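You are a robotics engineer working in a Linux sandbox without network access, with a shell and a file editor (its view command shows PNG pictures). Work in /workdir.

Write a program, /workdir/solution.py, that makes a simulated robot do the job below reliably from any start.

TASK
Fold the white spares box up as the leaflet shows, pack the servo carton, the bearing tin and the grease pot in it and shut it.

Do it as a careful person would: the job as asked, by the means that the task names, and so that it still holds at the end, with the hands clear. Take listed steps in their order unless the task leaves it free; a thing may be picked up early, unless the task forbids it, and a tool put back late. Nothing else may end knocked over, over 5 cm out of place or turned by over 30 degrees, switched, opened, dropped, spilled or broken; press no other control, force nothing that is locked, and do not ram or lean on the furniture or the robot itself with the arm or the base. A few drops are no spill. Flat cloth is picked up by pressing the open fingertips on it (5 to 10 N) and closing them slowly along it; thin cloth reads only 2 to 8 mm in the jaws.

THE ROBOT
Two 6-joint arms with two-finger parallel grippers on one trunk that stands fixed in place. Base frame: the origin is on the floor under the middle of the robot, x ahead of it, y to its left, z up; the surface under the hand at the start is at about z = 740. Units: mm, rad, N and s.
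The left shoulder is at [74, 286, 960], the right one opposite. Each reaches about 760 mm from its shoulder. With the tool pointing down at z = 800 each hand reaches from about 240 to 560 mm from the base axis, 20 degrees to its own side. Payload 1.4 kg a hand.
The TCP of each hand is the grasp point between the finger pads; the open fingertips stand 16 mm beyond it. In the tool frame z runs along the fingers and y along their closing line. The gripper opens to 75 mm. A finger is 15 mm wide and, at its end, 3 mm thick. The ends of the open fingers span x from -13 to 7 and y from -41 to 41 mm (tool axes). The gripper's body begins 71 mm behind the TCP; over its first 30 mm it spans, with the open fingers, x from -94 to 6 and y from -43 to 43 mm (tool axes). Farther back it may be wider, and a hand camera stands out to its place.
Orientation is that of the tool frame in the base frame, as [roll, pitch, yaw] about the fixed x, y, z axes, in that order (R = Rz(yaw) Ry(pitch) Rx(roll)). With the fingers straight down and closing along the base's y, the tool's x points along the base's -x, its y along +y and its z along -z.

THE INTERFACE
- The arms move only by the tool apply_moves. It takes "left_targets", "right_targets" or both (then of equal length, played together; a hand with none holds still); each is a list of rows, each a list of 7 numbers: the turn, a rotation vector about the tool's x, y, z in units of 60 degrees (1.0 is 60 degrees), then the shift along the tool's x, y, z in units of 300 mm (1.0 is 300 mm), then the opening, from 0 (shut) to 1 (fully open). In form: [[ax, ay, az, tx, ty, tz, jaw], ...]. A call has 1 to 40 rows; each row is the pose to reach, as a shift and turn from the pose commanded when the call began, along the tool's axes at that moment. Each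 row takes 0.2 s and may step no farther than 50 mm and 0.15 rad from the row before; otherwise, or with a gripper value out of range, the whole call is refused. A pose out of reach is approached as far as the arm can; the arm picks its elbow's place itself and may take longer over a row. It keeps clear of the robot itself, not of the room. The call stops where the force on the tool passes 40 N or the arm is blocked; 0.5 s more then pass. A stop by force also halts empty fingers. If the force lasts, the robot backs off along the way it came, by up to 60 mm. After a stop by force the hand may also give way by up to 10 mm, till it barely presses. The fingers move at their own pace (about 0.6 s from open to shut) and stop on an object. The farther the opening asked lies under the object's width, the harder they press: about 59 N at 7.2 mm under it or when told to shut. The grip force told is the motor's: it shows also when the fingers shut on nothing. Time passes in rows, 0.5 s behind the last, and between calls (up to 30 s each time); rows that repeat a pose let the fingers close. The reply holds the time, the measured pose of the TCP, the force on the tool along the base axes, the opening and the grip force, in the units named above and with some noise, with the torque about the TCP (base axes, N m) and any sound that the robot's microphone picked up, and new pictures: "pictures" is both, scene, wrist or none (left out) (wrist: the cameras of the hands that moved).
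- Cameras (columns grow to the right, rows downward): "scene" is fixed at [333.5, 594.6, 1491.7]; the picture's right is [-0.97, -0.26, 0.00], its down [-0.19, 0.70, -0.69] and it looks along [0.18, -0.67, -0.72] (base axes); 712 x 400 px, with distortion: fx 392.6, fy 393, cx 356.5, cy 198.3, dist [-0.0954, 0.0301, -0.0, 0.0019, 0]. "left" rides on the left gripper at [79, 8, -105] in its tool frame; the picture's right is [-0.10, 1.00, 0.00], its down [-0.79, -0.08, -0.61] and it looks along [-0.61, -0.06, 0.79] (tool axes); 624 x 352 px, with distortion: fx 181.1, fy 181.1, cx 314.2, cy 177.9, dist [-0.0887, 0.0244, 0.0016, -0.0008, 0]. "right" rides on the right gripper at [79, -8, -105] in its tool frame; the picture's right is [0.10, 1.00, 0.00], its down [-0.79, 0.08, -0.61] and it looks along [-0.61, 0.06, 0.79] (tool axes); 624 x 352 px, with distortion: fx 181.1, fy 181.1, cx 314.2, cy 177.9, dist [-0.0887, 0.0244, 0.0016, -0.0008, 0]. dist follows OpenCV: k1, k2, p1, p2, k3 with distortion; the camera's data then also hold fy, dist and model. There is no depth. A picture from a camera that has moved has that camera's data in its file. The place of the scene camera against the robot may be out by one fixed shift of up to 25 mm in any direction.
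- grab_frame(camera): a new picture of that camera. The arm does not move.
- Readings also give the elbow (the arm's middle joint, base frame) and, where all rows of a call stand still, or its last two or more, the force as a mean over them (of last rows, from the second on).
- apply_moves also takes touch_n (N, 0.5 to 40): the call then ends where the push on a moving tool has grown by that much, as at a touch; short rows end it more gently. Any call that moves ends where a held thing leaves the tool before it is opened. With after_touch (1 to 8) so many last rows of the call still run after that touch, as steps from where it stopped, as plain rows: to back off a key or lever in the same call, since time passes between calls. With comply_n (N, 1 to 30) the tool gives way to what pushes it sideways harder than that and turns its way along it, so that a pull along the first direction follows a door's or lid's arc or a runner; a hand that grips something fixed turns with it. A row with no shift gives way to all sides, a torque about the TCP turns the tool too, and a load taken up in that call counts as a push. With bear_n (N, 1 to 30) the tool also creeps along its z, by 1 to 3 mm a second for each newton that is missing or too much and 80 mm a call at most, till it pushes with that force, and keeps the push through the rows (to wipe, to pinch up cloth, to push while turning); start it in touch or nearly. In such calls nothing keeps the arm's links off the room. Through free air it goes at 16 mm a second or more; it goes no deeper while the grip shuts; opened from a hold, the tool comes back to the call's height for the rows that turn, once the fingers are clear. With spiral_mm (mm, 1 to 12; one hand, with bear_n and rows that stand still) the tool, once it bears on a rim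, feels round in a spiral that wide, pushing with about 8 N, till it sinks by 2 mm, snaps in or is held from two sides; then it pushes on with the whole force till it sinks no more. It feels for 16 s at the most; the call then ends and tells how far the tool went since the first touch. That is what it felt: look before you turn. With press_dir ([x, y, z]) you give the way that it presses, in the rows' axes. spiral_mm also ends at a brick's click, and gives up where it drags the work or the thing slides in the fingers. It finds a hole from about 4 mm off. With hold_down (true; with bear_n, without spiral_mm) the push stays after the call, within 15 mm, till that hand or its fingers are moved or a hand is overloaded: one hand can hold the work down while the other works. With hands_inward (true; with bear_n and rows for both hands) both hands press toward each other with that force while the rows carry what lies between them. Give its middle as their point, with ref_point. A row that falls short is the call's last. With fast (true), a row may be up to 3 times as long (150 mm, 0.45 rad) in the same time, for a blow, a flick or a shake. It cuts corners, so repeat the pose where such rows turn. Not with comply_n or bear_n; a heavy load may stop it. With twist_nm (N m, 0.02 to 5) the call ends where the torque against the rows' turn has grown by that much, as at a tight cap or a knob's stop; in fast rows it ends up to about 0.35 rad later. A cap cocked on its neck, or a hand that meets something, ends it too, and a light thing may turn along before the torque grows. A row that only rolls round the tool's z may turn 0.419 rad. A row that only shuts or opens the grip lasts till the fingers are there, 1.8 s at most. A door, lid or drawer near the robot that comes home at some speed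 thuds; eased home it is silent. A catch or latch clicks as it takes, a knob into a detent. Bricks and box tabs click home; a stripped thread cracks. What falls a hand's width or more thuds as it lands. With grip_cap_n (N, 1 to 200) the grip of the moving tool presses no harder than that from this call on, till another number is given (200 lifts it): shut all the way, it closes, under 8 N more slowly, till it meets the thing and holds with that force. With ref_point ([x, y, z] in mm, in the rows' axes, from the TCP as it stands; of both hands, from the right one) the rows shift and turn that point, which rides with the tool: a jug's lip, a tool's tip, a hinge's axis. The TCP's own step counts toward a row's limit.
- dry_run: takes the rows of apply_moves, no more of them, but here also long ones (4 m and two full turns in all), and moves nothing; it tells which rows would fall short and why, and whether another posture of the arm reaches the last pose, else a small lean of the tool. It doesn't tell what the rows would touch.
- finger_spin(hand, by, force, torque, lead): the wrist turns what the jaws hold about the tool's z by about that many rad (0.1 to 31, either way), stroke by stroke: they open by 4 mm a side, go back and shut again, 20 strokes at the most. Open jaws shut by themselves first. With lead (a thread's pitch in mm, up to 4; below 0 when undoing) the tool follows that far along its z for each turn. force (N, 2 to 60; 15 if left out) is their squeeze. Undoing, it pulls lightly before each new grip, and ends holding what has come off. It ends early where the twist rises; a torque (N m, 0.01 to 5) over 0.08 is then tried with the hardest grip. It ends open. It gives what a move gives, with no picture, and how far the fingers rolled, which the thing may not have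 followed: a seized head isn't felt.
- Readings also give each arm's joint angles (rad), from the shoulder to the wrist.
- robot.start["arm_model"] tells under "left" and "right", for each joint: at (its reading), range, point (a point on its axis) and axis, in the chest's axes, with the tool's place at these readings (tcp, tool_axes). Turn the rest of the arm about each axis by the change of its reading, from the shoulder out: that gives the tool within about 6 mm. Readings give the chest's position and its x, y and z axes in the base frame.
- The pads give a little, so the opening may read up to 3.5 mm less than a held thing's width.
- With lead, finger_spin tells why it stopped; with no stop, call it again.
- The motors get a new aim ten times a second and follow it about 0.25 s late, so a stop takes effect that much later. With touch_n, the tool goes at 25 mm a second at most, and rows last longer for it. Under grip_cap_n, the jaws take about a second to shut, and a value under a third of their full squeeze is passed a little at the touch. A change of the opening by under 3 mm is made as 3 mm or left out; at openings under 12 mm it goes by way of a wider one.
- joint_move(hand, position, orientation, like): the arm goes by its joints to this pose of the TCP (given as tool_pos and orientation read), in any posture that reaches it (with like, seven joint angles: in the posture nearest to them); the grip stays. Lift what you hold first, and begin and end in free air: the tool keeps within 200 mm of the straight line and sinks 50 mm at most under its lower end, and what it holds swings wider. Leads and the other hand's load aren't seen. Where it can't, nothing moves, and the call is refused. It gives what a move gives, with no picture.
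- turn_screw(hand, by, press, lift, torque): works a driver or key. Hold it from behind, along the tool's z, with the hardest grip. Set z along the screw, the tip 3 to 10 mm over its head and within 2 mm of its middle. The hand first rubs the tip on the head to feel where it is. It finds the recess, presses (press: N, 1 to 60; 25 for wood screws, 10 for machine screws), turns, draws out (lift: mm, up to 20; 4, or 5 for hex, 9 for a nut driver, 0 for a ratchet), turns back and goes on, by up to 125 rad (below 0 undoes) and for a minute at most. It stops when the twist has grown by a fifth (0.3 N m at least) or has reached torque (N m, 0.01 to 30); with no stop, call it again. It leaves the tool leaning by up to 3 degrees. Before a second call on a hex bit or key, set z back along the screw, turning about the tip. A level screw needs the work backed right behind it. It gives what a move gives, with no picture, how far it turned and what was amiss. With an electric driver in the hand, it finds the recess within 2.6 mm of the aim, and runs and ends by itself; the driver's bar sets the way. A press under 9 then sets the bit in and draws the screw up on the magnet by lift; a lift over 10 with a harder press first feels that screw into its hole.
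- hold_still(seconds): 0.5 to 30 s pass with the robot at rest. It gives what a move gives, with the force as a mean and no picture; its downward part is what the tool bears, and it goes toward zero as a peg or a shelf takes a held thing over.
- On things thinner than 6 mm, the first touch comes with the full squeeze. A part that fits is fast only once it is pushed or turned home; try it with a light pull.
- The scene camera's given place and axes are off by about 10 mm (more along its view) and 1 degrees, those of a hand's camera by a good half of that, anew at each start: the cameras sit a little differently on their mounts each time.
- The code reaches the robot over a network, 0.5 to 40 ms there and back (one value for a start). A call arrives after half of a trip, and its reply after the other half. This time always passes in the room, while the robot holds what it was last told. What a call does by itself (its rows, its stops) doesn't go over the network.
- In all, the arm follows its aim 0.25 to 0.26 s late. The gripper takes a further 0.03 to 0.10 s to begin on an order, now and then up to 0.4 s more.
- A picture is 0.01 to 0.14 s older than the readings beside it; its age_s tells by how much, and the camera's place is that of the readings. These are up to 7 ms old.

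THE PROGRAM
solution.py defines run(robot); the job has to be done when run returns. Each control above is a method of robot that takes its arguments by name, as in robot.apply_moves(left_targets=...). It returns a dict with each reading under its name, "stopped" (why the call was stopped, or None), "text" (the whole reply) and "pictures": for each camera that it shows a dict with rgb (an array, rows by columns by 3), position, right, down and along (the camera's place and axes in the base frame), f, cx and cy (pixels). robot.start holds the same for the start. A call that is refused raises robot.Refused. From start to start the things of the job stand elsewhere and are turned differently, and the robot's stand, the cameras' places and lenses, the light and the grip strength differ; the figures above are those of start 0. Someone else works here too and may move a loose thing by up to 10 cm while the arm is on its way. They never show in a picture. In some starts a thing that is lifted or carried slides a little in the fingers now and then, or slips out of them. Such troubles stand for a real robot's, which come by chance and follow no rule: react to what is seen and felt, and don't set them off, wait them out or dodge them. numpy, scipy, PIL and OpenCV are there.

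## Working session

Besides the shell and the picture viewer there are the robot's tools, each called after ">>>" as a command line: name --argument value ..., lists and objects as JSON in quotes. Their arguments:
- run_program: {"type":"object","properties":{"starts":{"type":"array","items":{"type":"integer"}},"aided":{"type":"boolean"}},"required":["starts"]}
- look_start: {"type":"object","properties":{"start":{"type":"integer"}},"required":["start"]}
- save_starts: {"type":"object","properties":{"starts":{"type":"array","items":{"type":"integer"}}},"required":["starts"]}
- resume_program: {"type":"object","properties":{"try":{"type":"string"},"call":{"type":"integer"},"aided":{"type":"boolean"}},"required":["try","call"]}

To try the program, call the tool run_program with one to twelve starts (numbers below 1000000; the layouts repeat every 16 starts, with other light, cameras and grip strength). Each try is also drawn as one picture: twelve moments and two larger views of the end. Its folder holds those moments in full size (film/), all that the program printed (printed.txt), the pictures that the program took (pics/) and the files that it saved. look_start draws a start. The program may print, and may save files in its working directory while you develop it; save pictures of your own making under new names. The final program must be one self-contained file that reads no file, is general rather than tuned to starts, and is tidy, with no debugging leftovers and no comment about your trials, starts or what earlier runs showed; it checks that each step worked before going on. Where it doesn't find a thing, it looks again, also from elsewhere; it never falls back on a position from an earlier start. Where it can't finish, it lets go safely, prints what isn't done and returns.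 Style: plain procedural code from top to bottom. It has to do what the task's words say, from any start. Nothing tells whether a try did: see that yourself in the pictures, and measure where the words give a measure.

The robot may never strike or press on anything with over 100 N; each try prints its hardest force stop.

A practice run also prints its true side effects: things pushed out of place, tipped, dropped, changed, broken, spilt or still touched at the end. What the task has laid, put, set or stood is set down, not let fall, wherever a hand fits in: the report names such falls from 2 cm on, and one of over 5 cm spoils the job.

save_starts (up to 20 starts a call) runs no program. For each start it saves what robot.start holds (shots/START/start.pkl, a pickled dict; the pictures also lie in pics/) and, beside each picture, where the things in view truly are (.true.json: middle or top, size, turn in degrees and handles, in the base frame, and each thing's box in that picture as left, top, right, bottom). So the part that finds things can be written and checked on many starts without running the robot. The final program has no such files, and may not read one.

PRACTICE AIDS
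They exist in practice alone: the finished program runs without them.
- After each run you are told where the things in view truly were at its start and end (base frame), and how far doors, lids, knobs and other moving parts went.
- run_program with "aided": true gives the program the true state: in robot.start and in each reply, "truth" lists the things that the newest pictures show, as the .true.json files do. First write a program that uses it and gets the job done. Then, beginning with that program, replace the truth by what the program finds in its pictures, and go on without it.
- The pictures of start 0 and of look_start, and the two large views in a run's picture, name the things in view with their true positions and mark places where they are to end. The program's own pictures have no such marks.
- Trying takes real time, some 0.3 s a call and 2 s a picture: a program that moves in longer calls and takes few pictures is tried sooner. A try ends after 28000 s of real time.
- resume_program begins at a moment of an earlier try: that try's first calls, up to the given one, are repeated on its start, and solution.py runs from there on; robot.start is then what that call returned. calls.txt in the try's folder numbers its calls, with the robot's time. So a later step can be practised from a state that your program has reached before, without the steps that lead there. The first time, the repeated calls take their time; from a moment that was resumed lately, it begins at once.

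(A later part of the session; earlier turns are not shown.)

```bash
cd /workdir; cat src/f_lid.py src/z_dbg.py; cat o.sh rs.py
```

```text
# ------------------------------------------------------------------- the lid

def lid_frame(back, lid):
    """Origin on the lid's crease; axes across the lid, along it and out of its inner face."""
    return vec(0, *(vec(74.1, 1.5) + 51 * way2(back))), about("x", back + lid)


def lid_slope():
    return fold("back") + fold("lid")


def raise_lid(end):
    """Tip the box to get a finger under its lid, and swing the lid and the back wall up."""
    hand, other = S["hands"]
    origin, axes = plan_frame()
    foot, first = vec(0, -75.6, 0), lid_slope()

    def grip(tilt, down=0.0):
        turn = about("x", tilt)
        return at(0, -70.6, 21, 0, (0, 0), 5, (0, 0, -down), frame=(origin + axes @ (foot - turn @ foot), axes @ turn))

    def pose(y, z, forward=0.0, up=0.0):
        return at(0, y, z, 0, (0, -45), 0, (0, -forward, up))

    def pushing(degrees, force):
        (c, s), back = way2(degrees), min(degrees, 92)
        y, z = vec(74.1, 1.5) + 51 * way2(back) + 112 * way2(degrees) + 3 * vec(s, -c)
        return pose(y, z - 0.6 * max(45 - degrees, 0), force * s, force * c)

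    pinch_front(0)
    travel({hand: [pose(335, 90)]})
    if first < 8:
        move({other: [grip(10)], hand: [pose(325, 10)]}, step=10)
    move({hand: [pose(325, 8), pose(250, 8)]}, step=15)
    tsay("  tilted")  #D
    move({other: [grip(0, 5)], hand: [pose(243, 18, 0, 0.6)]}, step=10)
    expect("back", 48, 20)
    expect("lid", 0.6 * max(end - 104, 0), 10)
    move({hand: [pushing(a, 1.7) for a in (25, 45, 60, 75)]}, step=20)
    steer(hand, [pushing(a, 2 if a < 95 else 2.7) for a in np.arange(end, 84, -12)[::-1]], 5, 2)
    move({hand: [pushing(a, 0) for a in (100, 85, 70, 55)] + [pose(235, 120), pose(270, 165), pose(265, 225)]}, step=20)
    tsay("  let go")  #D
    S["stage"] = "open"
    let_go(other)


def flatten_lid():
    """Lay the lid on the table again, to work on its flap."""
    hand, other = S["hands"]

    def pose(degrees, force=0.0):
        c, s = way2(degrees)
        return at(0, 74 + 120 * c, 3 + 120 * s, 0, (0, -10), 0, (0, force * s, -force * c))

    first = max(fold("back") + 15, 30)
    pinch_front(0, 5)
    expect("back", 4, 12)
    travel({hand: [raised(pose(first), 215)]})
    move({hand: [pose(first)]})
    move({hand: [pose(a, force) for a, force in ((45, 0.5), (30, 1), (15, 2), (0, 4)) if a < first]}, step=12, rest=15)
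    move({hand: [pose(15, 1), pose(30), pose(45), pose(62)]}, step=12)
    S["stage"] = "lid"
    let_go(other)


def fold_flap():
    hand, other = S["hands"]
    if fold("flap") < 15:
        expect("flap", 19, 15)
        nip(hand, (0, 262.6), (0, 1), 43.4, 0, (0, 0))
    else:
        hold(other, 0, 175, 0, (5, 28))
        bend_over(hand, other, "flap", (0, 262.6), (0, 1), 43.4, 0, (0, -10), 275, 170, 4)
    expect("back", fold("back"), 3)


def turn_box():
    park(S["hands"][0])
    slide_box(S["shut place"], 50)
    S["stage"] = "turned"
    expect("back", fold("back"), 7)
    expect("lid", fold("lid"), 5)


def on_wing(side, back, lid, wing, jaw, away=0.0, force=(0, 0, 0)):
    """Fingers astride a wing, from the flap's end."""
    origin, axes = lid_frame(back, lid)
    out, along, (c, s) = vec(side * way2(wing)[0], 0, way2(wing)[1]), vec(0, 1, 0), way2(wing / 26 - 5)
    up, across = c * along - s * out, c * out + s * along
    tip = vec(87.2 * side, 106, 0) + 34 * out + away * up
    return placed(origin + axes @ tip, axes @ np.array([across, np.cross(-up, across), -up]).T, jaw, force)


def wings_in():
    return lid_slope() > 126 and min(fold("wing-"), fold("wing+")) > 75


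def tuck_wings():
    """Take a wing in each hand, turn them in together, and carry the lid down till they are between the side walls."""
    hand, other = S["hands"]
    wing = {side: fold(panel("wing", side)) for side in (-1, 1)}
    sides, rest = {hand: -1, other: 1}, vec(fold("back"), fold("lid"))
    taken = rest + max(108 - rest.sum(), 0) * vec(0.8, 0.2)

    def hook(share, gap, up=0.0, pull=0.0):
        (origin, axes), (c, s) = lid_frame(*rest + share * (taken - rest)), way2(wing[-1])
        x, y, z = origin + axes @ vec(-87.2 - 35 * c, 120, 35 * s)
        return at(x - gap * s, y + gap * c, z - 14 + up, wing[-1], (0, 0), 60, (0, -pull, 0), 1)

    def both(folds, turned, jaw=0.0, away=0.0, force=(0, 0, 0)):
        return {h: [on_wing(side, *folds, wing[side] + f * (90 - wing[side]), jaw, away, force) for f in turned]
                for h, side in sides.items()}

    def grasp(hand):
        move({hand: [on_wing(sides[hand], *taken, wing[sides[hand]], 0, 0, (0, -1.5 * (sides[hand] < 0), 0))]}, step=8, rest=4, grip_cap_n=40)
        tsay("  pinched j%.1f %s" % (opening(hand), ints((hand_pose(hand)[0] - aimed_pose(hand)[0]) @ plan_frame()[1])))  #D
        if not 0.8 < opening(hand) < 8:
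            raise Trouble("the fingers did not get a wing")

    pinch_front(50, 5)
    for name, spread in (("back", 20), ("lid", 20), ("wing-", 35), ("wing+", 35)):
        expect(name, fold(name), spread)
    travel({hand: [hook(0, 14, 50)]})
    move({hand: [hook(0, 14), hook(0.35, 2, 0, 0.7), hook(0.7, 2, 0, 1.5)]}, step=12, rest=1)
    tsay("  hooked")  #D
    tip, tool, _, force = on_wing(-1, *taken, wing[-1], 0, 0, (0, -1.5, 0))
    move({hand: [(tip + 7 * unit(force), tool, 18, force)]}, step=8)
    grasp(hand)
    move({hand: [on_wing(-1, *taken, wing[-1], 0, 0, (0, -0.5, -2))]})
    let_go(other)
    travel({other: [at(130, -70, 150, 0, (0, 0), 40), on_wing(1, *taken, wing[1], 55, 50)]})
    move({other: [on_wing(1, *taken, wing[1], 55)]}, step=15)
    grasp(other)
    move(both(taken, (0, 1 / 3, 2 / 3, 1), force=(0, -0.3, -1)), step=10, rest=1)
    tsay("  twisted")  #D
    for folds in ((90, max(taken[1], 26)), (92, max(taken[1], 36)), (93, max(taken[1], 43)), (92, 50), (91, 54)):
        move(both(folds, (1,), force=(0, -0.7, -1.5)), step=8, rest=1)
        tsay("  %d,%d %s" % (*folds, " ".join("%s j%.1f" % (ints((hand_pose(h)[0] - aimed_pose(h)[0]) @ plan_frame()[1]), opening(h)) for h in S["hands"])))  #D
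    move(both((91, 54), (1,), 14), rest=2, grip_cap_n=200)
    move({h: [on_wing(side, 91, 54, 90, 14, 22), raised(on_wing(side, 84, 45, 90, 14, 45), 185)] for h, side in sides.items()}, step=12)
    for name, degrees in (("back", 90), ("lid", 52), ("wing-", 88), ("wing+", 88)):
        expect(name, degrees, 0)


def push_lid():
    """Cradle the corner of lid and flap between the fingers and push it down into the box."""
    hand, other = S["hands"]

    def cradle(total, down=0.0, out=0.0, width=26):
        elevation = np.interp(total, (145, 165, 180), (104, 112, 100))
        corner = vec(74.1, 52.5) + 137.5 * way2(total) + 2 * way2(total - 45)
        q, p = width * way2(total - elevation)
        y, z = corner + (q * way2(total + 90) - p * way2(total)) / 2 + out * way2(elevation)
        return at(0, y, z, 0, (0, elevation - 90), width, (0, 0.8 * (152 < total < 168), -down))

    park(other)
    total = lid_slope()
    expect("lid", 87, 15)
    expect("back", 90, 2)
    if total < 170:
        travel({hand: [cradle(total, out=45, width=40)]})
        move({hand: [cradle(total, out=8, width=36), cradle(total, 2)]}, step=10, rest=1)
        for slope, down in ((150, 4), (157, 4), (165, 5), (172, 6), (178, 7)):
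            if slope > total:
                move({hand: [cradle(slope, down)]}, step=8, rest=1)
                tsay("  %d %s" % (slope, ints((hand_pose(hand)[0] - aimed_pose(hand)[0]) @ plan_frame()[1])))  #D
        lift_off(hand, height=95)
    travel({hand: [at(0, -42, 95, 0, (0, 8))]})
    move({hand: [at(0, -42, 62, 0, (0, 8)), at(0, -42, 52, 0, (0, 8), 0, (0, 0, -10))]}, step=10, rest=10)
    tsay("  pressed %s" % ints(fingers(hand)))  #D
    lift_off(hand, height=120)


def shut_box():
    if not wings_in():
        return tuck_wings() if lies_at(S["shut place"], 22, 10) else turn_box()
    push_lid()


# -------------------------------------------------------------------- the job

def get_ready(robot):
    begin(robot)
    S["tag"] = "find"  #D
    find_blank(robot)
    meet_blank()
    survey([(30, 20, 80, 40, 0)])
    gauge()  #D
    S["tag"] = "clear"  #D
    clear_table()
    S["tag"] = "drag"  #D
    meet_blank()
    settle_blank()
    gauge()  #D
    observe()
    checkpoint("ready")  #D


def fold_body():
    for side in (1, -1):
        persist("fold up side wall %d" % side, lambda: fold(panel("side", side)) > 70, fold_side, side, tries=7)
        persist("slide the box back", lambda: lies_at(S["body place"], 14, 6), drag_blank, S["body place"])
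    persist("lift the edge of the front", lambda: front_edge()[1] > 14, lift_front_edge, tries=6)
    for end in (1, -1):
        persist("fold in the ears %d" % end, lambda: min(ear_angles(end)) >= 62, fold_ears, end)
    persist("raise the front", lambda: fold("front") > 24, raise_front, tries=7)
    persist("crease the top of the front", lambda: fold("front") > 38 and curl() > 48, crease_top)
    persist("roll the front over", rolled, roll_front)
    persist("lock the tabs", lambda: S["clicks"] > 1 or S["presses"] > 2, press_tabs)
    persist("press the back ears in", lambda: min(ear_angles(1)) > 88, press_ears)


def fold_lid():
    S["stage"] = "lid"
    persist("slide the box over", lambda: lies_at(S["lid place"], 20, 6), slide_box, S["lid place"], 0)
    persist("raise the back wall", lambda: fold("back") > 32, raise_lid, 100)
    persist("lay the lid down", lambda: fold("back") < 12, flatten_lid)
    persist("fold the flap", lambda: fold("flap") > 88, fold_flap, tries=7)
    persist("raise the lid", lambda: fold("back") > 32, raise_lid, 120)


def pack_and_shut():
    persist("turn the box", lambda: lies_at(S["shut place"], 14, 6), turn_box)
    persist("pack the parts", lambda: all(map(inside, PARTS)), pack)
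    persist("shut the lid", lambda: wings_in() and lid_slope() > 174, shut_box, tries=8)
    park(*HANDS)


# ---- development only
import pickle, copy, time
np.set_printoptions(suppress=True)
LOG=[]; OUT=[]; SEEN={}; CK={}; TRUE={}; THINGS={}
FIX=True
def ints(v): return ','.join('%d'%round(float(a)) for a in v)
def note(kind,reply,shot=None,x=None):
    e={'kind':kind,'tag':S.get('tag'),'x':(S['x'] if x is None else x).copy(),'aim':dict(S['aim']),'stage':S.get('stage')}
    if reply is not None:
        e['reply']={k:v for k,v in reply.items() if k not in('pictures','text')}
        for t in reply.get('truth',[]):
            THINGS[t['name']]=t
            if 'now' in t and t['name'][17:] in NAMES: TRUE[NAMES[t['name'][17:]]]=t['now']
        for k,v in reply.items():
            if (k in('heard','stopped') or 'out of reach' in k) and v: say('!!',k[:12],str(v)[:90])
    if kind=='snap': e['shot']={k:v for k,v in shot.items() if k not in('smooth','level','robot')}; e['cov']=S['cov'].copy()
    LOG.append(e)
def say(*a):
    OUT.append(' '.join(str(np.round(v,1)) if isinstance(v,(np.ndarray,float)) else str(v) for v in a))
def dump():
    pickle.dump({'ck':CK,'log':LOG,'S':{k:v for k,v in S.items() if k not in('robot','reply')}},open('log.pkl','wb'))
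    open('out.txt','w').write('\n'.join(OUT)+'\n')
NAMES={'left side':'side-','right side':'side+','left front ear':'front ear-','right front ear':'front ear+','left back ear':'back ear-','right back ear':'back ear+','front wall':'front','wall top':'top','inner wall':'inner','back wall':'back','lid':'lid','lid flap':'flap','left lid wing':'wing-','right lid wing':'wing+'}
def short(k): return k.replace(' ear','E').replace('front','F').replace('back','B').replace('side','S').replace('wing','W').replace('inner','I').replace('top','T')
def tsay(label):
    b=THINGS.get('white spares box'); now={k:round(v) for k,v in TRUE.items()}
    if b: now['box']='%d,%d,%d,%d'%(b['centre'][0],b['centre'][1],b['yaw'],b['tilt'])
    ch={k:v for k,v in now.items() if (v!=SEEN.get(k) if k=='box' else abs(v-SEEN.get(k,0))>1)}; SEEN.update(ch)
    say(label,'|',' '.join('%s=%s'%(short(k),v) for k,v in sorted(ch.items())))
def tplace(t):
    p=vec(*t['centre'][:2],np.radians(t['yaw']))
    if 'gauge' not in S: return p
    a,b=S['gauge']; d=wrap(b[2]-a[2]); return vec(*(b[:2]+rot(UP*d)[:2,:2]@(p-a)[:2]),p[2]+d)
def gauge():
    if 'white spares box' in THINGS:
        S.pop('gauge',None); S['gauge']=(tplace(THINGS['white spares box']),S['x'][PLACE].copy()); say('gauge',ints(way_to(S['gauge'][1],S['gauge'][0])*(1,1,57.3)),'at',ints(S['gauge'][1]*(1,1,57.3)))
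def spotted(name,found):
    if name in THINGS:
        d=found[0]-tplace(THINGS[name]); say('  seen',name,ints(found[0][:2]),'err',ints(d[:2]),'%d'%((np.degrees(d[2])+90)%180-90) if 'cart' in name else '','e%.1f'%found[1])
def judge(found):
    x=found[0]; note('fit',None,x=x); o='OBS t%d %d/%d'%(S['reply'].get('clock',0),found[2],found[3])
    if 'white spares box' in THINGS:
        e=way_to(x[PLACE],tplace(THINGS['white spares box'])); bad={k:np.degrees(x[FOLD+CREASES.index(k)])-v for k,v in TRUE.items()}
        o+=' err '+ints(e*(1,1,57.3))+' '+' '.join('%s%+d'%(short(k),v) for k,v in bad.items() if abs(v)>3.5)
        wrong=[k for k,v in bad.items() if abs(v)>(22 if k in('top','inner') else 12)]
        if wrong or np.hypot(*e[:2])>12:
            o+=' VIS!'
            if FIX:
                for k,v in TRUE.items(): x[FOLD+CREASES.index(k)]=np.radians(v)
                if np.hypot(*e[:2])>12: x[PLACE]-=e
                found=(x,found[1],1000,1000)
    tsay(o); return found
def mishap(t):
    import traceback; tsay('TROUBLE %s %s'%(str(t)[:110],[(f.name,f.lineno) for f in traceback.extract_tb(t.__traceback__)][1:3]))
    if 'truth' in S['robot'].start:
        for h in HANDS: snap(h)
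class Counted:
    def __init__(s,r,n): s.r=r; s.n=n; s.Refused=r.Refused; s.start=r.start
    def __getattr__(s,k):
        f=getattr(s.r,k)
        def g(**kw):
            r=f(**kw); s.n+=1
            return r
        return g
def checkpoint(name):
    if 'RESUME' in globals() and S['robot'].n==N0[0]: return
    CK[name]=(S['robot'].n,copy.deepcopy({k:({a:b for a,b in v.items() if a!='pictures'} if k=='reply' else v) for k,v in S.items() if k!='robot'}),dict(TRUE),dict(THINGS))
    say('CK',name,S['robot'].n); dump()
    if name==globals().get('STOP'): raise KeyboardInterrupt
N0=[0]
def go(prefix):
    S['skip']=prefix; S['stage0']=S['stage']; fold_body(); fold_lid(); pack_and_shut()
def job(robot):
    get_ready(robot); fold_body(); fold_lid(); pack_and_shut()
def run(robot):
    t0=time.time()
    try:
        if 'RESUME' in globals():
            import base64
            n,st,tr,th=pickle.loads(base64.b64decode(RESUME)); S.update(st); TRUE.update(tr); THINGS.update(th); S['robot']=Counted(robot,n); N0[0]=n
            exec(ENTRY,globals())
        else: job(Counted(robot,0))
        tsay('DONE')
    except KeyboardInterrupt: pass
    except Exception as e:
        import traceback; say('EXC',repr(e)[:150],[(f.name,f.lineno) for f in traceback.extract_tb(e.__traceback__)][1:])
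        try: S['tag']='exc'; [snap(c) for c in HANDS+('scene',)]; tsay('at exc')
        except Exception: pass
    say('END wall %d cpu %d clock %d'%(time.time()-t0,time.process_time(),S['reply'].get('clock',0)),' '.join('%s=%d'%(short(k),v) for k,v in sorted(TRUE.items()))); dump()
#!/bin/bash
# o.sh RUN [from-pattern] [extra grep -v pattern]: log of each start from the first line matching
cd /workdir; for d in runs/$(printf %03d $1)_*; do echo "== $d"; awk -v p="${2:-.}" 'f||$0~p{f=1;print}' $d/out.txt | grep -Ev "^  (measure|seen|grasp)|^gauge${3:+|$3}" | cut -c1-${W:-150}; done
#!/usr/bin/env python3
# rs.py RUN CKNAME ENTRYCODE : append the checkpoint to solution.py; prints try and call for resume_program
import sys,glob,pickle,base64,os
d=glob.glob("/workdir/runs/"+("0"*(3-len(sys.argv[1].split("_")[0])))+sys.argv[1]+("" if "_" in sys.argv[1] else "_*"))[0]
cks=pickle.load(open(d+'/log.pkl','rb'))['ck']; ck=cks[[k for k in cks if k.startswith(sys.argv[2])][-1]]
open('/workdir/solution.py','a').write('\nRESUME=%r\nENTRY=%r\n'%(base64.b64encode(pickle.dumps(ck)),sys.argv[3]))
print('try',os.path.basename(d),'call',ck[0])
```

```bash
cd /workdir; ls runs | tail -20; ls dev; cat dev/ed.py; ./o.sh 56 | tail -70
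```

```text
048_start0
049_start0
050_start0
050_start2
050_start3
050_start6
050_start8
051_start1
051_start11
051_start3
051_start6
051_start8
052_start0
053_start0
054_start0
054_start1
054_start3
054_start6
055_start0
056_start3
cam.py
carry.py
core.py
dbg.py
dry.py
dry2.py
e1.py
e2.py
ed.py
fitarm.py
fitguard.py
flat.py
g3.py
gaps.py
job.py
kin.py
lib0.py
lid.py
mv.py
nip.py
p_guard.py
p_play.py
pair.py
res.pkl
shut.py
t1.py
t10.py
t11.py
t2.py
t3.py
t9.py
tops.py
v2.py
v3.py
view.py
wing.py
x0.py
x1.py
x10.py
x2.py
x3.py
x4.py
x5.py
x6.py
x7.py
x8.py
x9.py
def sub(f,a,b):
    f='/workdir/'+(f if '/' in f else [x for x in ('src/a_core.py','src/b_vision.py','src/c_poses.py','src/d_ready.py','src/e_fold.py','src/f_lid.py','src/z_dbg.py') if x[4]==f][0])
    s=open(f).read(); assert s.count(a)==1,(f,s.count(a),a); open(f,'w').write(s.replace(a,b))
OBS t658 512/912 err -2,-2,0 F+29 T+23 I+97 FE-+13 FE++14 VIS! | box=398,-41,161,0 F=52 FE+=75 FE-=76 I=24 T=17
  miss -1,-2,-2 F0,1,0 j0 | box=398,-39,161,0 F=57 FE+=78 FE-=78 I=38 T=23
  miss 1,-2,3 F0,1,-2 j44 | F=52 FE+=75 FE-=76
  miss 5,7,8 F0,-1,-2 j73 | 
  miss 3,3,9 F0,0,-1 j73 | 
  miss 6,12,15 F0,-1,-4 j75 | 
  miss 6,8,14 F0,0,-2 j75 | 
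  miss 3,5,11 F0,0,0 j75 | 
  miss 2,6,6 F0,-1,0 j72 | 
  miss 2,5,6 F0,-1,0 j72 | 
  miss 2,5,6 F0,-1,-1 j72 | 
  miss 9,18,17 F0,-2,-6 j56 | I=41
  miss 6,8,5 F0,0,-1 j42 | F=65 FE+=81 FE-=82 I=39
  miss 4,3,-3 F1,2,1 j29 | F=83 FE+=87 FE-=87 I=22 T=16
!! stopped stopped in row 5 (left hand): the held thing left the tool; the commanded pose is now the 
  -9,-79,20 j22.4 g2 | box=392,-53,161,0 F=56 FE+=77 FE-=78 I=29 T=19
!! stopped stopped in row 3 (left hand): the held thing left the tool; the commanded pose is now the 
  -9,-70,22 j14.8 g2 | box=389,-60,161,0 F=61 FE+=79 FE-=80 I=24 T=24
  -7,-70,23 j11.4 g20 | F=67 FE+=81 FE-=82 I=18 T=19
  -6,-68,23 j11.0 g19 | 
  -6,-69,22 j14.1 g9 | F=62 FE-=80 T=24
  -6,-73,16 j25.5 g1 | F=51 FE+=74 FE-=76 I=30
  -8,-79,47 | BE+=83 box=376,-84,161,1 F=18 FE-=74 I=50
  -8,-81,32 | box=376,-85,161,1 F=0 I=66 T=26
  -8,-81,29 | box=376,-85,161,0 I=80 T=13
OBS t722 571/947 err -2,-2,0 F+47 T+45 I+55 FE-+16 FE++16 VIS! | box=382,-83,161,0 F=21 I=39 T=24
  miss 2,1,0 F0,1,0 j0 | box=383,-81,161,0 F=49 I=55 T=29
  miss 1,-4,3 F0,1,-2 j44 | F=25 I=39 T=24
  miss 0,-2,4 F0,0,-1 j44 | 
  miss 3,7,4 F0,-2,-1 j73 | F=20 I=37
  miss 1,6,4 F0,0,-1 j73 | 
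  miss 7,14,16 F0,-2,-4 j75 | F=12 I=31 T=20
  miss 5,10,14 F0,0,-2 j75 | 
  miss 4,5,11 F0,0,0 j75 | F=14
  miss 2,4,4 F0,-1,0 j72 | 
  miss 2,4,5 F0,-1,-1 j72 | 
  miss 2,4,5 F0,0,-1 j72 | 
  miss 8,18,18 F0,-2,-6 j56 | F=9
  miss 1,3,4 F0,0,-1 j42 | F=14
  miss -3,-8,-6 F0,1,2 j29 | 
  -9,-66,10 j22.0 g0 | 
  -9,-70,4 j14.8 g0 | 
  -8,-73,4 j9.9 g0 | 
  -8,-71,3 j9.9 g0 | F=9
  -9,-68,3 j12.9 g0 | 
  -9,-63,6 j24.7 g0 | F=14
  -11,-77,40 | 
  -24,-87,9 | F=10
  -24,-87,6 | F=0
OBS t781 544/1050 err -2,-2,0 F+62 T+53 I+61 FE-+15 S-+4 FE++16 VIS! | F=13
  miss 2,1,5 F0,1,0 j0 | box=384,-79,161,0 F=51 I=51 S-=74 T=29
  miss 1,0,1 F0,1,1 j0 | F=24 I=40 T=24
  miss -2,-6,-1 F0,1,0 j45 | 
  miss -3,-3,0 F0,0,0 j45 | 
  miss 7,8,8 F0,-2,-1 j72 | F=18 I=36 T=22
  miss 3,6,8 F0,-1,0 j72 | 
  miss 6,13,15 F0,-2,-4 j75 | F=12 I=32
  miss 5,9,15 F0,0,-2 j75 | 
  miss 5,6,14 F0,0,0 j75 | 
  miss 3,6,7 F0,-1,0 j72 | 
  miss 3,5,7 F0,-1,0 j72 | 
  miss 3,5,7 F0,-1,0 j72 | 
  miss 7,18,19 F0,-2,-6 j56 | F=8
  miss 2,3,4 F0,0,-1 j43 | F=13
  miss -3,-8,-8 F0,1,2 j28 | 
TROUBLE the inner wall did not go down [('roll_front', 1583)] | 
OBS t823 656/947 err -1,-1,0 T-12 I+10 BE-+4 | BE-=69 box=384,-80,161,0
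EXC Trouble('could not roll the front over') [('<module>', 1), ('go', 1947), ('fold_body', 1855), ('persist', 1071)]
at exc | 
END wall 703 cpu 33 clock 828 B=0 BE+=83 BE-=68 flap=0 F=13 FE+=73 FE-=73 I=32 lid=0 S+=72 S-=74 T=20 W+=0 W-=0
```

```bash
cd /workdir; ./o.sh 56 | head -70; ./o.sh 54 "fold in the ears -1" | cut -c1-140 | head -120
```

```text
== runs/056_start3
  touch -8,-121,57 | BE+=85 BE-=77 box=396,-46,161,0 F=43 FE+=74 FE-=82 I=27 S+=74 S-=86 T=10
  50,14,33 F4.0 lag -15 at -11,-96,68 | F=66 FE+=81 FE-=86
  65,14,33 F2.0 lag -4 at -6,-90,72 | F=70 FE+=83
  80,14,33 F2.0 lag -0 at -6,-74,74 | F=81 FE+=87 FE-=88 I=29
  92,14,33 F2.0 lag 1 at -6,-61,73 | F=90 FE+=93 FE-=90 I=32 T=12
  93,28,39 F2.2 lag 5 at -6,-57,70 | FE+=95 I=38 T=15
  93,28,39 F3.0 lag 5 at -6,-57,70 | 
  93,28,39 F3.8 lag 4 at -6,-56,69 | I=40
  93,42,39 F4.5 lag 5 at -6,-54,66 | I=48 S+=76 T=20
  93,42,39 F5.3 lag 3 at -6,-53,65 | FE+=97 I=51
  93,56,39 F5.9 lag 6 at -6,-53,63 | I=55
  93,56,39 F6.9 lag 6 at -6,-52,63 | T=22
  93,56,39 F8.0 lag 5 at -6,-52,62 | I=57
  93,56,39 F8.9 lag 5 at -6,-52,61 | I=59 S+=78
  93,70,39 F9.7 lag 7 at -6,-52,59 | I=67
  93,70,39 F10.9 lag 6 at -6,-52,58 | box=395,-46,161,0 I=69
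  93,70,39 F12.0 lag 6 at -6,-52,58 | I=71
  93,70,39 F13.0 lag 5 at -6,-52,57 | I=73 S+=80
OBS t544 460/843 err -2,-1,0 T+21 I-21 FE--8 S--9 FE+-3 S+-5 | F=51 FE+=80 FE-=84 I=39 T=9
CK crease the top of the front 334
  miss -2,-1,-2 F0,1,0 j0 | box=396,-45,161,0 F=64 FE+=83 FE-=86 I=42 S+=78
  miss -1,-2,-2 F0,1,-2 j44 | F=74 FE+=85 I=51 S-=84 T=13
  miss 0,1,1 F0,0,-3 j73 | F=76 I=71 T=18
  miss 0,3,-2 F0,-2,-4 j73 | I=78 T=20
  miss 0,-1,-6 F0,-1,-6 j73 | F=80 FE+=92 FE-=88
  miss -1,-5,-1 F0,-1,-7 j73 | F=84 FE+=98 I=82 S+=81
  miss 0,-4,0 F0,-2,-7 j73 | 
  miss 0,-1,3 F0,-2,-6 j57 | FE+=89 I=102 S+=85
  miss 0,1,0 F0,-2,-3 j42 | F=88 I=115 S-=86
  miss 0,1,-4 F0,-1,-2 j28 | FE-=90 I=126 S+=87 T=18
!! stopped stopped in row 5 (left hand): the held thing left the tool; the commanded pose is now the 
  -7,-65,22 j21.3 g3 | F=90 I=128 S-=88 T=28
!! stopped stopped in row 3 (left hand): the held thing left the tool; the commanded pose is now the 
  -7,-68,21 j14.4 g5 | box=395,-45,162,0 I=124 T=45
!! stopped stopped in row 3 (left hand): the held thing left the tool; the commanded pose is now the 
  -6,-71,18 j8.4 g48 | box=395,-45,161,0 T=56
  -5,-70,17 j8.4 g48 | I=121 T=58
!! stopped stopped in row 2 (left hand): the force on the tool passed its limit at 40 N (the readings
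TROUBLE a move ended early: stopped in row 2 (left hand): the force on the tool passed its limit at 40 N (the readings [('roll_front', 1585), ('move',
OBS t600 386/906 err -2,-1,0 F+23 T+12 I-40 FE--9 S--12 FE+-7 S+-13 BE-+5 VIS! | BE-=73 box=397,-20,161,0 F=52 FE+=83 FE-=84 I=74 T=31
  miss 2,-2,-1 F0,1,0 j0 | box=398,-19,161,0 F=55 I=80 S+=84 S-=86
  miss 2,-25,-24 F0,1,-2 j45 | I=82
  miss 2,-25,-24 F1,-1,-6 j44 | S+=86
  miss 1,-42,-43 F1,-2,-7 j71 | FE+=85 I=85
  miss 1,-42,-43 F1,-2,-7 j71 | 
  miss -2,12,0 F0,-2,-4 j74 | F=40 FE+=80 FE-=81 I=74 S+=84
  miss -2,10,2 F0,1,-5 j74 | 
  miss 1,2,3 F0,2,-5 j74 | 
  miss 9,0,15 F0,2,-6 j74 | 
  miss 10,0,15 F0,1,-2 j74 | 
  miss 7,2,14 F0,-1,0 j74 | 
  miss 9,19,19 F0,-2,-6 j56 | F=43
  miss 10,12,5 F0,0,-1 j45 | F=57 FE+=82 FE-=84 S+=82 S-=84 T=20
  miss 10,4,-2 F1,2,1 j44 | F=72 FE+=85 FE-=86 I=70 S+=80 S-=82 T=10
  -16,-78,19 j44.1 g49 | F=62 FE+=83 FE-=84 T=26
  -16,-84,15 j44.1 g49 | F=54 FE+=81 FE-=82 I=73 T=32
  -16,-86,13 j43.7 g48 | F=51 I=75
  -16,-93,7 j37.6 g54 | F=45 FE+=77 FE-=79 I=66 T=37
  -16,-92,7 j37.6 g54 | 
!! stopped stopped in row 6 (left hand): the held thing left the tool; the commanded pose is now the 
  -11,-85,17 j25.1 g2 | box=397,-25,161,0 F=57 FE+=79 I=47 S+=76 S-=78 T=24
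  -10,-72,43 | B=4 box=397,-26,161,4 F=82 FE+=87 FE-=87 I=4 S+=74 S-=76 T=6
  -11,-73,34 | B=0 box=395,-25,161,1 F=86
  -10,-73,32 | box=395,-24,161,1 T=8
OBS t658 512/912 err -2,-2,0 F+29 T+23 I+97 FE-+13 FE++14 VIS! | box=398,-41,161,0 F=52 FE+=75 FE-=76 I=24 T=17
  miss -1,-2,-2 F0,1,0 j0 | box=398,-39,161,0 F=57 FE+=78 FE-=78 I=38 T=23
  miss 1,-2,3 F0,1,-2 j44 | F=52 FE+=75 FE-=76
  miss 5,7,8 F0,-1,-2 j73 | 
  miss 3,3,9 F0,0,-1 j73 | 
== runs/054_start0
EXC Trouble('could not fold in the ears -1') [('job', 1905), ('fold_body', 1811), ('persist', 1062)]
at exc | 
END wall 929 cpu 69 clock 473 B=0 BE+=71 BE-=76 flap=0 F=0 FE+=-3 FE-=-36 I=22 lid=0 S+=84 S-=91 T=1 W+=0 W-=0
== runs/054_start1
CK fold in the ears -1 229
  miss 3,-7,-5 F0,4,2 j0 | box=406,49,20,0 F=3 I=40 T=13
  miss 2,-7,-4 F0,3,1 j0 | 
  miss 2,-3,4 F1,2,0 j0 | F=10 T=15
  miss 2,1,6 F1,1,1 j0 | F=21 I=42
  miss -1,3,0 F1,1,2 j0 | BE+=80 F=38 FE+=78 FE-=74 S+=84 S-=80
  miss -5,1,-7 F1,2,1 j0 | F=55 FE+=83 FE-=79 I=45 S-=77 T=17
  miss -5,-1,-6 F0,2,-1 j0 | F=57
  miss -4,-3,0 F0,2,-3 j0 | F=71 FE+=86 FE-=84 I=52 T=19
OBS t432 601/848 err 1,0,1  | F=33 FE+=76 FE-=72 I=26 T=8
  miss 0,-16,-4 F0,4,1 j0 | box=407,47,20,0 F=46 FE+=78 FE-=74 I=28 S+=81
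  miss -1,-10,-3 F0,1,1 j0 | F=43 FE-=72
  miss 0,4,2 F0,0,0 j0 | F=47 FE-=74 S-=75
  miss 1,8,3 F0,0,0 j0 | F=62 FE+=82 FE-=80 I=34 S+=78 T=11
  miss -1,2,-1 F0,1,0 j0 | F=66 FE-=82
  miss 0,2,-1 F0,2,0 j0 | F=82 FE+=88 FE-=87
OBS t455 614/965 err 0,0,1  | F=39 FE+=76 FE-=72 I=26 T=8
CK raise the front 261
  miss 1,-3,4 F0,2,0 j0 | BE+=78 box=408,46,20,0 F=69 FE+=84 FE-=83 I=30 T=10
  miss 0,-5,-2 F0,3,0 j0 | F=91 FE+=92 FE-=93 I=36 T=12
  miss -1,-11,-4 F0,4,-4 j20 | I=48 T=14
  miss -1,-10,-3 F0,2,-4 j20 | I=50 S-=77
  miss -2,-8,-2 F0,1,-4 j20 | F=89 FE-=91 T=16
  miss -3,-11,-10 F-1,-1,-6 j44 | F=74 FE+=85 FE-=85 I=76 T=20
  miss -2,-11,-10 F-1,-2,-7 j44 | 
  miss -2,-11,-9 F0,-1,-8 j44 | I=78
  miss -3,-30,-29 F0,-2,-10 j69 | I=82 S-=79 T=18
  miss -2,-30,-28 F0,-1,-11 j69 | 
  miss -2,-30,-28 F0,-1,-11 j69 | I=84
  miss -2,-38,-31 F0,-1,-6 j74 | box=408,45,20,0 S+=80
  miss -3,-38,-31 F0,-4,-10 j74 | F=72 I=86
  miss -3,-37,-30 F0,-4,-10 j74 | 
  miss 12,39,28 F0,-5,-10 j75 | F=29 FE+=76 FE-=73 I=51 S-=82 T=7
  miss 8,18,29 F1,-1,-6 j75 | 
  miss 3,10,15 F1,0,-2 j75 | F=31
  miss 3,9,10 F0,0,-1 j72 | F=34
  miss 2,9,10 F0,0,-1 j72 | 
  miss 2,9,10 F0,0,-1 j72 | 
  miss 9,20,21 F0,-2,-6 j55 | F=38 S-=80
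  miss 9,18,4 F0,0,-1 j41 | F=56 FE+=80 FE-=79 I=27 S+=78 S-=77 T=4
  miss 8,6,-7 F1,3,0 j34 | F=77 FE+=86 FE-=86 I=2 T=2
  -13,-81,22 j33.6 g51 | box=408,46,20,0 F=67 FE+=83 FE-=83 I=16 T=5
  -14,-87,19 j33.6 g51 | F=60 FE+=81 FE-=80 I=22
  -14,-90,18 j33.6 g50 | F=58 I=24
  -13,-97,12 j33.7 g51 | F=48 FE+=76 FE-=75 I=32 T=10
  -14,-96,12 j33.7 g52 | 
  -14,-95,14 j33.7 g51 | F=50
  -11,-77,40 | B=2 box=404,68,20,6 F=43 FE-=73 I=29 lid=2 T=7
  -19,-80,17 | B=0 box=396,64,20,1 F=46 I=32 lid=0
  -19,-81,16 | box=396,63,20,1 T=9
OBS t515 459/997 err -1,1,0 F+32 T+54 I+47 FE-+17 FE++14 VIS! | box=411,46,19,0 F=40 I=26 T=7
  miss 1,-4,1 F0,2,0 j0 | BE+=74 box=412,44,19,0 F=66 FE+=83 FE-=82 I=39 S-=75 T=10
  miss 0,-6,-2 F0,3,-1 j0 | F=86 FE+=89 FE-=88 I=48 T=12
  miss 0,-6,-2 F0,2,-1 j0 | 
  miss 0,-16,-1 F0,4,-4 j20 | F=81 FE+=87 FE-=90 I=70 T=16
  miss -1,-13,0 F0,1,-3 j20 | 
  miss -1,-10,0 F-1,-1,-2 j20 | F=78 FE-=86 I=72
  miss -1,-21,-14 F-1,-1,-4 j44 | I=77
  miss -1,-21,-13 F0,-2,-6 j44 | F=76 I=79 S-=77
  miss -1,-20,-12 F0,-2,-7 j44 | 
  miss -1,-38,-31 F0,-3,-9 j69 | I=84 T=14
  miss -1,-38,-30 F0,-2,-10 j69 | S-=79
  miss -1,-39,-29 F0,-2,-10 j69 | I=87
  miss -1,-47,-32 F0,-1,-6 j74 | S+=80
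  miss -2,-41,-31 F0,-5,-10 j74 | 
  miss -2,-40,-31 F0,-5,-10 j74 | I=89
  miss -3,-37,-31 F0,-6,-10 j74 | box=412,43,19,0 F=71 S+=82 S-=82 T=16
  miss 10,45,28 F0,-6,-10 j75 | F=26 FE+=76 FE-=73 I=48 T=7
  miss 5,16,25 F1,0,-6 j75 | 
  miss 4,9,18 F1,1,-2 j72 | box=412,44,19,0 F=32
  miss 5,9,18 F0,0,-1 j72 | 
  miss 6,10,17 F0,-1,-1 j72 | 
  miss 10,22,21 F0,-2,-6 j56 | F=37 S-=80
  miss 9,21,5 F0,0,-1 j42 | F=54 FE+=80 FE-=78 I=29 S+=79 S-=77 T=5
  miss 9,3,-8 F1,3,0 j34 | F=82 FE+=88 FE-=87 I=-3 T=2
  -15,-83,23 j33.6 g51 | F=68 FE+=84 FE-=83 I=14 T=6
  -14,-90,19 j33.6 g50 | F=60 FE+=81 FE-=80 I=22
  -14,-93,18 j33.6 g51 | F=56 I=25
  -14,-98,12 j33.7 g52 | F=48 FE+=77 FE-=76 I=31 T=11
  -15,-98,13 j33.7 g51 | 
  -15,-92,18 j33.7 g51 | F=57 FE+=80 FE-=79 I=25 S+=77 T=9
  -12,-76,40 | B=2 box=408,68,19,6 F=43 FE+=76 FE-=73 I=28 lid=2
  -19,-81,17 | B=0 box=402,65,19,1 F=46 I=32 lid=0
  -18,-81,16 | box=402,64,19,1
OBS t575 476/1027 err -3,0,0 F+14 T+66 I+82 FE-+18 FE++13 S-+10 BE++3 VIS! | box=414,53,18,0 F=38 I=25
  miss 3,-4,3 F0,2,0 j0 | box=414,51,18,0 F=68 FE+=83 FE-=82 I=36 S-=75
  miss -1,-4,-3 F0,1,1 j0 | 
  miss -1,-2,-1 F0,2,0 j0 | F=87 FE+=89 FE-=89 I=44 T=12
  miss -2,-13,-2 F0,4,-4 j20 | FE-=92 I=59 T=14
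  miss -2,-11,-1 F0,2,-3 j20 | I=62
  miss -3,-7,0 F-1,0,-3 j20 | F=84 FE-=88 I=66
  miss -3,-16,-12 F-1,-1,-4 j44 | F=77 FE+=86 FE-=86 I=76 T=17
  miss -3,-15,-12 F-1,-2,-6 j44 | S-=77
  miss -3,-15,-12 F-1,-2,-7 j44 | I=78
  miss -3,-34,-31 F0,-3,-9 j69 | I=81
  miss -3,-34,-30 F0,-2,-10 j69 | 
  miss -3,-34,-29 F0,-1,-11 j69 | I=84 S+=79 S-=79
  miss -3,-43,-32 F0,-1,-6 j74 | T=15
  miss -3,-39,-31 F0,-5,-10 j74 | F=75 I=86
  miss -3,-39,-31 F0,-4,-10 j74 | 
  miss 2,35,16 F0,-6,-10 j75 | F=23 FE+=77 FE-=74 I=55 S+=81 S-=81 T=7
  miss 10,25,29 F0,-1,-8 j75 | F=28 FE-=72 I=44
  miss 7,8,20 F1,1,-3 j75 | F=32
  miss 6,8,16 F0,0,-2 j72 | F=34
  miss 6,8,16 F0,-1,-1 j72 | 
  miss 6,9,16 F0,-1,-1 j72 | 
  miss 9,22,21 F0,-2,-6 j56 | F=37
  miss 8,20,5 F0,0,-1 j42 | F=55 FE+=80 FE-=78 I=27 S+=79 S-=77 T=5
  miss 9,3,-8 F1,3,0 j34 | F=81 FE+=87 FE-=87 I=-3 T=3
  -14,-83,22 j33.6 g50 | box=415,51,18,0 F=66 FE+=83 FE-=82 I=16 T=6
  -14,-86,21 j33.6 g50 | F=64 I=18
  -14,-91,18 j33.6 g51 | F=57 FE+=80 FE-=79 I=24
  -14,-97,12 j33.6 g51 | F=48 FE+=76 FE-=75 I=31 T=11
  -15,-97,13 j33.7 g52 | 
  -15,-92,17 j33.6 g51 | box=415,52,18,0 F=56 FE+=79 FE-=78 I=25 S+=77 T=9
```

```bash
cd /workdir; for r in 24 25 26 27 28 29 30 31; do echo "#### $r"; cat runs/0${r}_*/out.txt | cut -c1-150 | tail -32; done | head -230
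```

```text
#### 24
    aim 126 got 130 effort 1.4 | BE-=156 side-=78
  in | BE-=81 box=380,16,0,22,0 side-=74
  twisted | BE+=51
    aim 92 got 90 effort 1.2 | BE+=111 side+=82
    aim 114 got 115 effort 1.4 | BE+=148 side+=80
    aim 126 got 132 effort 1.2 | BE+=157 side+=74
  in | BE+=82
  twisted | box=381,16,0,22,0 FE-=51 side-=81
    aim 92 got 93 effort 1.2 | FE-=98
    aim 117 got 119 effort 1.2 | FE-=134 side-=79
    aim 126 got 128 effort 1.0 | FE-=142 side-=72
  in | FE-=73
  twisted | FE+=50 side+=79
    aim 92 got 88 effort 1.2 | FE+=101 side+=85
    aim 112 got 109 effort 1.5 | FE+=133 side+=90
    aim 126 got 127 effort 1.6 | BE+=79 FE+=156 side+=68
  in | FE+=79
CK ears 129
  down [116.7   0.5] [-0.7, 0.9, 6.2]
  edge [105.4   1.2] [4.2, -8.0, 4.1]
  pried [82.4 64.5] [1.7, -5.3, 0.8] 60 | box=382,15,0,22,0 front=25 inner=12 top=14
  freed | front=5 inner=-1 top=-2
  (-160, 45, 4, 1.5) [  -0. -166.   53.] F[-0. -7.  1.] | front=21 inner=9 top=10
  (-135, 72, 3.5, 1) [  -0. -141.   80.] F[-1. -5.  3.] | front=36 inner=14 top=16
  (-105, 86, 3, 0) [  -1. -107.   99.] F[-1. -5.  5.] | front=57 FE-=75 side-=70 top=18
  (-78, 92, 3, 0) [ -1. -70. 106.] F[-2. -1.  2.] | front=82 FE+=86 FE-=86 inner=9 top=14
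CK front up 150
  (-65, 92, 5, 0) [ -1. -45. 101.] F[-3. -3.  1.] | front=95 FE+=104 FE-=105
  (-52, 87, 6, -2) [ -1. -32.  94.] F[-2. -3.  3.] | front=98 FE+=112 FE-=114 inner=13 top=22
  (-40, 76, 5, -4) [ -2. -19.  80.] F[-1.  0.  6.] | FE+=122 FE-=122 top=40
  (-34, 62, 2, -6) [ -1. -16.  70.] F[ 1. -0.  7.] | FE+=128 FE-=128 inner=17 side+=72 side-=72 top=48
CK front over 155
#### 25
  down [117.1   0. ] [-2.6, 0.0, 6.4]
  edge [105.8   1.2] [4.0, -6.9, 5.1]
  pried [37.2 91.8] [1.1, -0.2, -0.2] 78 | BE+=72 BE-=80 box=389,17,0,21,0 front=12 FE+=79 FE-=73 side+=83 side-=71
  freed | 
  [  -8. -103.   85.] F[-1. -2.  1.] j0 | front=66 FE+=85 FE-=80 inner=9 top=10
  [ -9. -52.  85.] F[-5. -5.  0.] j0 | front=94 FE+=130 FE-=101 inner=13 top=19
CK front up 150
  [ -8. -37.  82.] F[ 0. -4.  2.] j25 | FE+=140 FE-=108 top=36
  [ -8. -23.  75.] F[ 0. -1. 10.] j49 | FE+=130 FE-=111 inner=11 side-=78 top=53
  [ -7. -22.  74.] F[-3. -1. 17.] j52 | FE+=128
CK level 153
  [ -7. -27.  66.] F[-2. -1. 18.] j46 | FE+=118 inner=13 side-=81 top=62
  [ -7. -36.  58.] F[-3. -2. 19.] j36 | front=92 FE+=114 inner=28 side-=83 top=58
  [ -7. -46.  56.] F[-1. -1. 17.] j26 | inner=38 top=53
  [ -6. -53.  56.] F[ 0. -0. 16.] j15 | inner=32 top=58
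  [ -6. -65.  56.] F[ 0.  0. 16.] j0 | FE+=109 FE-=107 inner=25 top=63
  [ -6. -60.  56.] F[-1. -2. 14.] j40 | 
  [ -6. -60.  77.] F[-1. -2. -1.] j40 | front=82 FE+=88 FE-=88 inner=20 side-=79 top=39
rolled | box=391,16,0,21,0 front=51 FE+=79 FE-=77 inner=18 top=34
CK rolled 166
#### 26
  down [117.7   0.5] [-0.7, -0.3, 5.7]
  edge [107.5   1.1] [4.6, -6.4, 6.3]
  pried [50.3 78.4] [1.7, 0.4, -0.7] 72 | BE+=73 BE-=80 box=383,13,0,22,0 FE+=79 FE-=73 side+=69 side-=71
  freed | 
  [ -9. -94.  77.] F[-0. -0. -1.] j0 | 
  [ -6. -31.  87.] F[-2. -1.  0.] j0 | 
CK front up 146
  [-10. -31.  71.] F[-3.  1.  0.] j40 | 
  [-12. -35.  47.] F[-1.  0.  1.] j70 | 
  [-11. -39.  31.] F[ 1. -0. -0.] j67 | 
CK level 149
  [ -8. -45.  15.] F[-2. -1.  1.] j52 | 
  [ -8. -48.   8.] F[-2. -1.  0.] j36 | 
  [ -7. -54.   7.] F[-1. -1.  1.] j24 | 
  [ -7. -62.   9.] F[-2. -0. -0.] j14 | 
  [ -8. -71.  10.] F[0. 0. 0.] j0 | 
  [-10. -51.  11.] F[-0.  0. -1.] j40 | 
  [ -7. -50.  76.] F[-1.  1. -1.] j40 | 
rolled | 
CK rolled 162
#### 27
  miss [ 3. -2.  4.] F[-0.   0.7 -0.5] j0 | BE+=72 BE-=80 box=393,13,0,21,0 front=66 FE+=82 FE-=82 inner=19 side+=76 side-=74 top=36
  miss [ 3. -2.  4.] F[0.4 0.2 0.6] j0 | 
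  miss [ 2. -2.  2.] F[ 0.7 -0.3  1.6] j0 | 
  miss [-1.  2. -5.] F[ 0.9 -0.4  1.1] j40 | front=73 FE+=84 FE-=84 inner=21 top=41
  miss [-2.  0. -2.] F[ 0.8  0.2 -0.4] j40 | inner=23 top=44
  miss [-3. -0. -4.] F[ 0.6 -0.  -3. ] j72 | front=84 FE+=96 FE-=99 inner=29 top=46
  miss [-3. -3. -1.] F[ 0.3  0.2 -4.1] j72 | front=87 FE+=100 FE-=104
  miss [-3. -4. -0.] F[-0.  -0.3 -4.3] j72 | FE+=102 inner=31 side-=76
  miss [-4. -4. -5.] F[-0.4 -1.6 -5.5] j72 | front=92 FE+=109 FE-=113 inner=35 side+=79 side-=78
  miss [-4. -4. -4.] F[-0.7 -1.9 -6.7] j72 | 
  miss [-4. -5. -3.] F[-1.1 -2.4 -7.5] j72 | FE+=111 FE-=115 side-=80
CK level 184
  miss [-4. -9. -6.] F[ 0.  -1.  -5.5] j67 | inner=38 side+=81
  miss [-4. -7. -2.] F[-0.4 -2.1 -6.6] j67 | front=90 FE+=108 FE-=113 side+=84 side-=84 top=54
  miss [-4.  5.  1.] F[-0.9 -2.7 -7. ] j41 | front=87 FE+=89 FE-=89 inner=58 side+=86 side-=86 top=67
  miss [-4.  5.  4.] F[-1.3 -2.  -6.8] j41 | top=71
  miss [2. 0. 7.] F[-1.7 -0.9 -6.1] j37 | side+=88 side-=88 top=82
  miss [2. 0. 7.] F[-1.7 -1.2 -4.2] j37 | 
  miss [2. 1. 2.] F[-1.6 -1.4 -1.2] j29 | inner=66 top=84
  miss [ 2.  1. -2.] F[-1.4 -1.3  1.2] j21 | front=89 inner=76 top=88
squeezed 8.8 | box=393,14,0,21,0 inner=111 top=69
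rolled | box=392,13,1,21,0 front=52 FE+=79 FE-=79 inner=58 top=47
CK rolled 204
#### 28
  [ -2. -56.  44.] F[-2.  1.  9.] j60.9 g2 | BE+=72 BE-=80 box=393,13,0,21,0 front=92 FE+=112 FE-=117 inner=39 side+=84 side-=84 top=53
  [ -3. -54.  46.] F[-3. -1. 11.] j43.8 g15 | box=393,14,0,21,0 FE-=115 inner=58 side-=86 top=41
  [ -3. -55.  45.] F[-3. -2. 13.] j40.6 g24 | FE+=108 FE-=112 inner=74 top=30
  [ -4. -62.  25.] F[-3. -1.  2.] j30.4 g1 | front=88 FE+=89 FE-=89 inner=90 side+=86 top=56
EXC Trouble('a move ended early: stopped in row 4 (right hand): the held thing left the tool; the commanded pose is now the measured one') [('run', 11
at exc | box=393,14,1,21,0 inner=103 top=58
#### 29
  miss [-5. -1.  1.] F[ 0.  -2.5 -5.5] j75 | BE+=72 BE-=80 box=393,13,0,21,0 front=80 FE+=94 FE-=98 inner=37 side+=80 side-=80 top=55
  miss [-4.  1. -0.] F[-0.5 -2.7 -5.2] j75 | front=78 FE+=92 FE-=96
  miss [-4.  2. -0.] F[-0.9 -2.6 -5.2] j75 | FE+=90 FE-=94
  miss [-3. -1. -7.] F[-1.3 -1.7 -5.9] j72 | front=81 FE+=97 FE-=101 side+=82
  miss [-4. -5.  1.] F[-1.6 -1.5 -7.7] j72 | front=86 FE+=102 FE-=106 inner=41 side+=85 side-=86 top=59
  miss [-3. -5.  1.] F[-2.  -2.4 -7.3] j72 | 
  miss [-4.  1.  8.] F[ 0. -2. -6.] j56 | FE+=89 FE-=89 inner=48 side+=90 side-=90 top=81
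  miss [-3.  1. -0.] F[-0.5 -2.3 -2.3] j42 | inner=51 top=83
  miss [-2.  1. -4.] F[-0.8 -1.2 -0.3] j30 | front=88 inner=57 top=87
  [ -3. -67.  23.] F[-3. -2.  4.] j20.6 g3 | inner=64 top=96
  [ -3. -68.  23.] F[1. 0. 6.] j19.6 g18 | inner=67 top=94
  [ -3. -68.  23.] F[ 3. -0.  5.] j17.8 g32 | front=90 inner=77 top=86
  [ -3. -70.  24.] F[-1. -0.  4.] j13.6 g26 | inner=97 side+=88 side-=88 top=73
  [ -3. -70.  24.] F[ 0. -1. 10.] j13.3 g24 | 
  [ -3. -70.  25.] F[ 1. -1. 18.] j13.3 g24 | 
  [ -3. -70.  26.] F[-1. -1. 24.] j12.9 g22 | inner=99
  [ -7. -71.   4.] F[ 1. -1.  3.] j13.6 g0 | inner=109 top=70
  [ -8. -70.   4.] F[-2. -1.  0.] j17.8 g0 | 
  [ -8. -69.   5.] F[-2. -1.  2.] j24.8 g0 | box=393,14,0,21,0
#### 30
  [ -9. -72.   9.] F[2. 0. 0.] j24.8 g0 | BE+=72 BE-=80 box=392,14,0,21,0 front=90 FE-=90 inner=109 side+=88 side-=88 top=70
  [ -9. -74.   9.] F[ 3.  1. -1.] j13.6 g0 | 
EXC Trouble('a move ended early: stopped in row 5 (right hand): the held thing left the tool; the commanded pose is now the measured one') [('run', 11
at exc | box=392,14,1,22,0 inner=111
CK end 212
#### 31
  [ -6. -74.   7.] F[-2.  1. -0.] j9.1 g6 | BE+=72 BE-=80 box=392,14,1,22,0 front=90 FE-=90 inner=111 side+=88 side-=88 top=69
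  [ -6. -73.   7.] F[-2.  0.  9.] j9.1 g6 | box=392,14,0,22,0 inner=106 top=74
  [ -6. -74.   6.] F[-3.  0. 20.] j9.4 g6 | inner=104 top=76
  [ -6. -75.   4.] F[-1. -0. 10.] j13.3 g0 | 
  [ -8. -76.   4.] F[-0. -1.  0.] j25.2 g0 | box=392,14,1,22,0
CK squeezed 218
  [ -6. -76.  67.] F[ 0. -0. -1.] j25.2 g0 | 
  [ -8. -72.  68.] F[-1. -1. -0.] j0.0 g42 | 
  [ -5. -71.  56.] F[-3. -1.  6.] j0.0 g43 | box=392,14,0,22,0 inner=100 top=79
!! heard click, click
  [ -5. -71.  57.] F[-0. -0. 18.] j0.0 g42 | inner=98 top=81
  [ -6. -71.  57.] F[-0.  1. 25.] j0.0 g42 | inner=96 top=83
rolled | box=392,14,1,22,0
CK rolled 230
CK end 230
```

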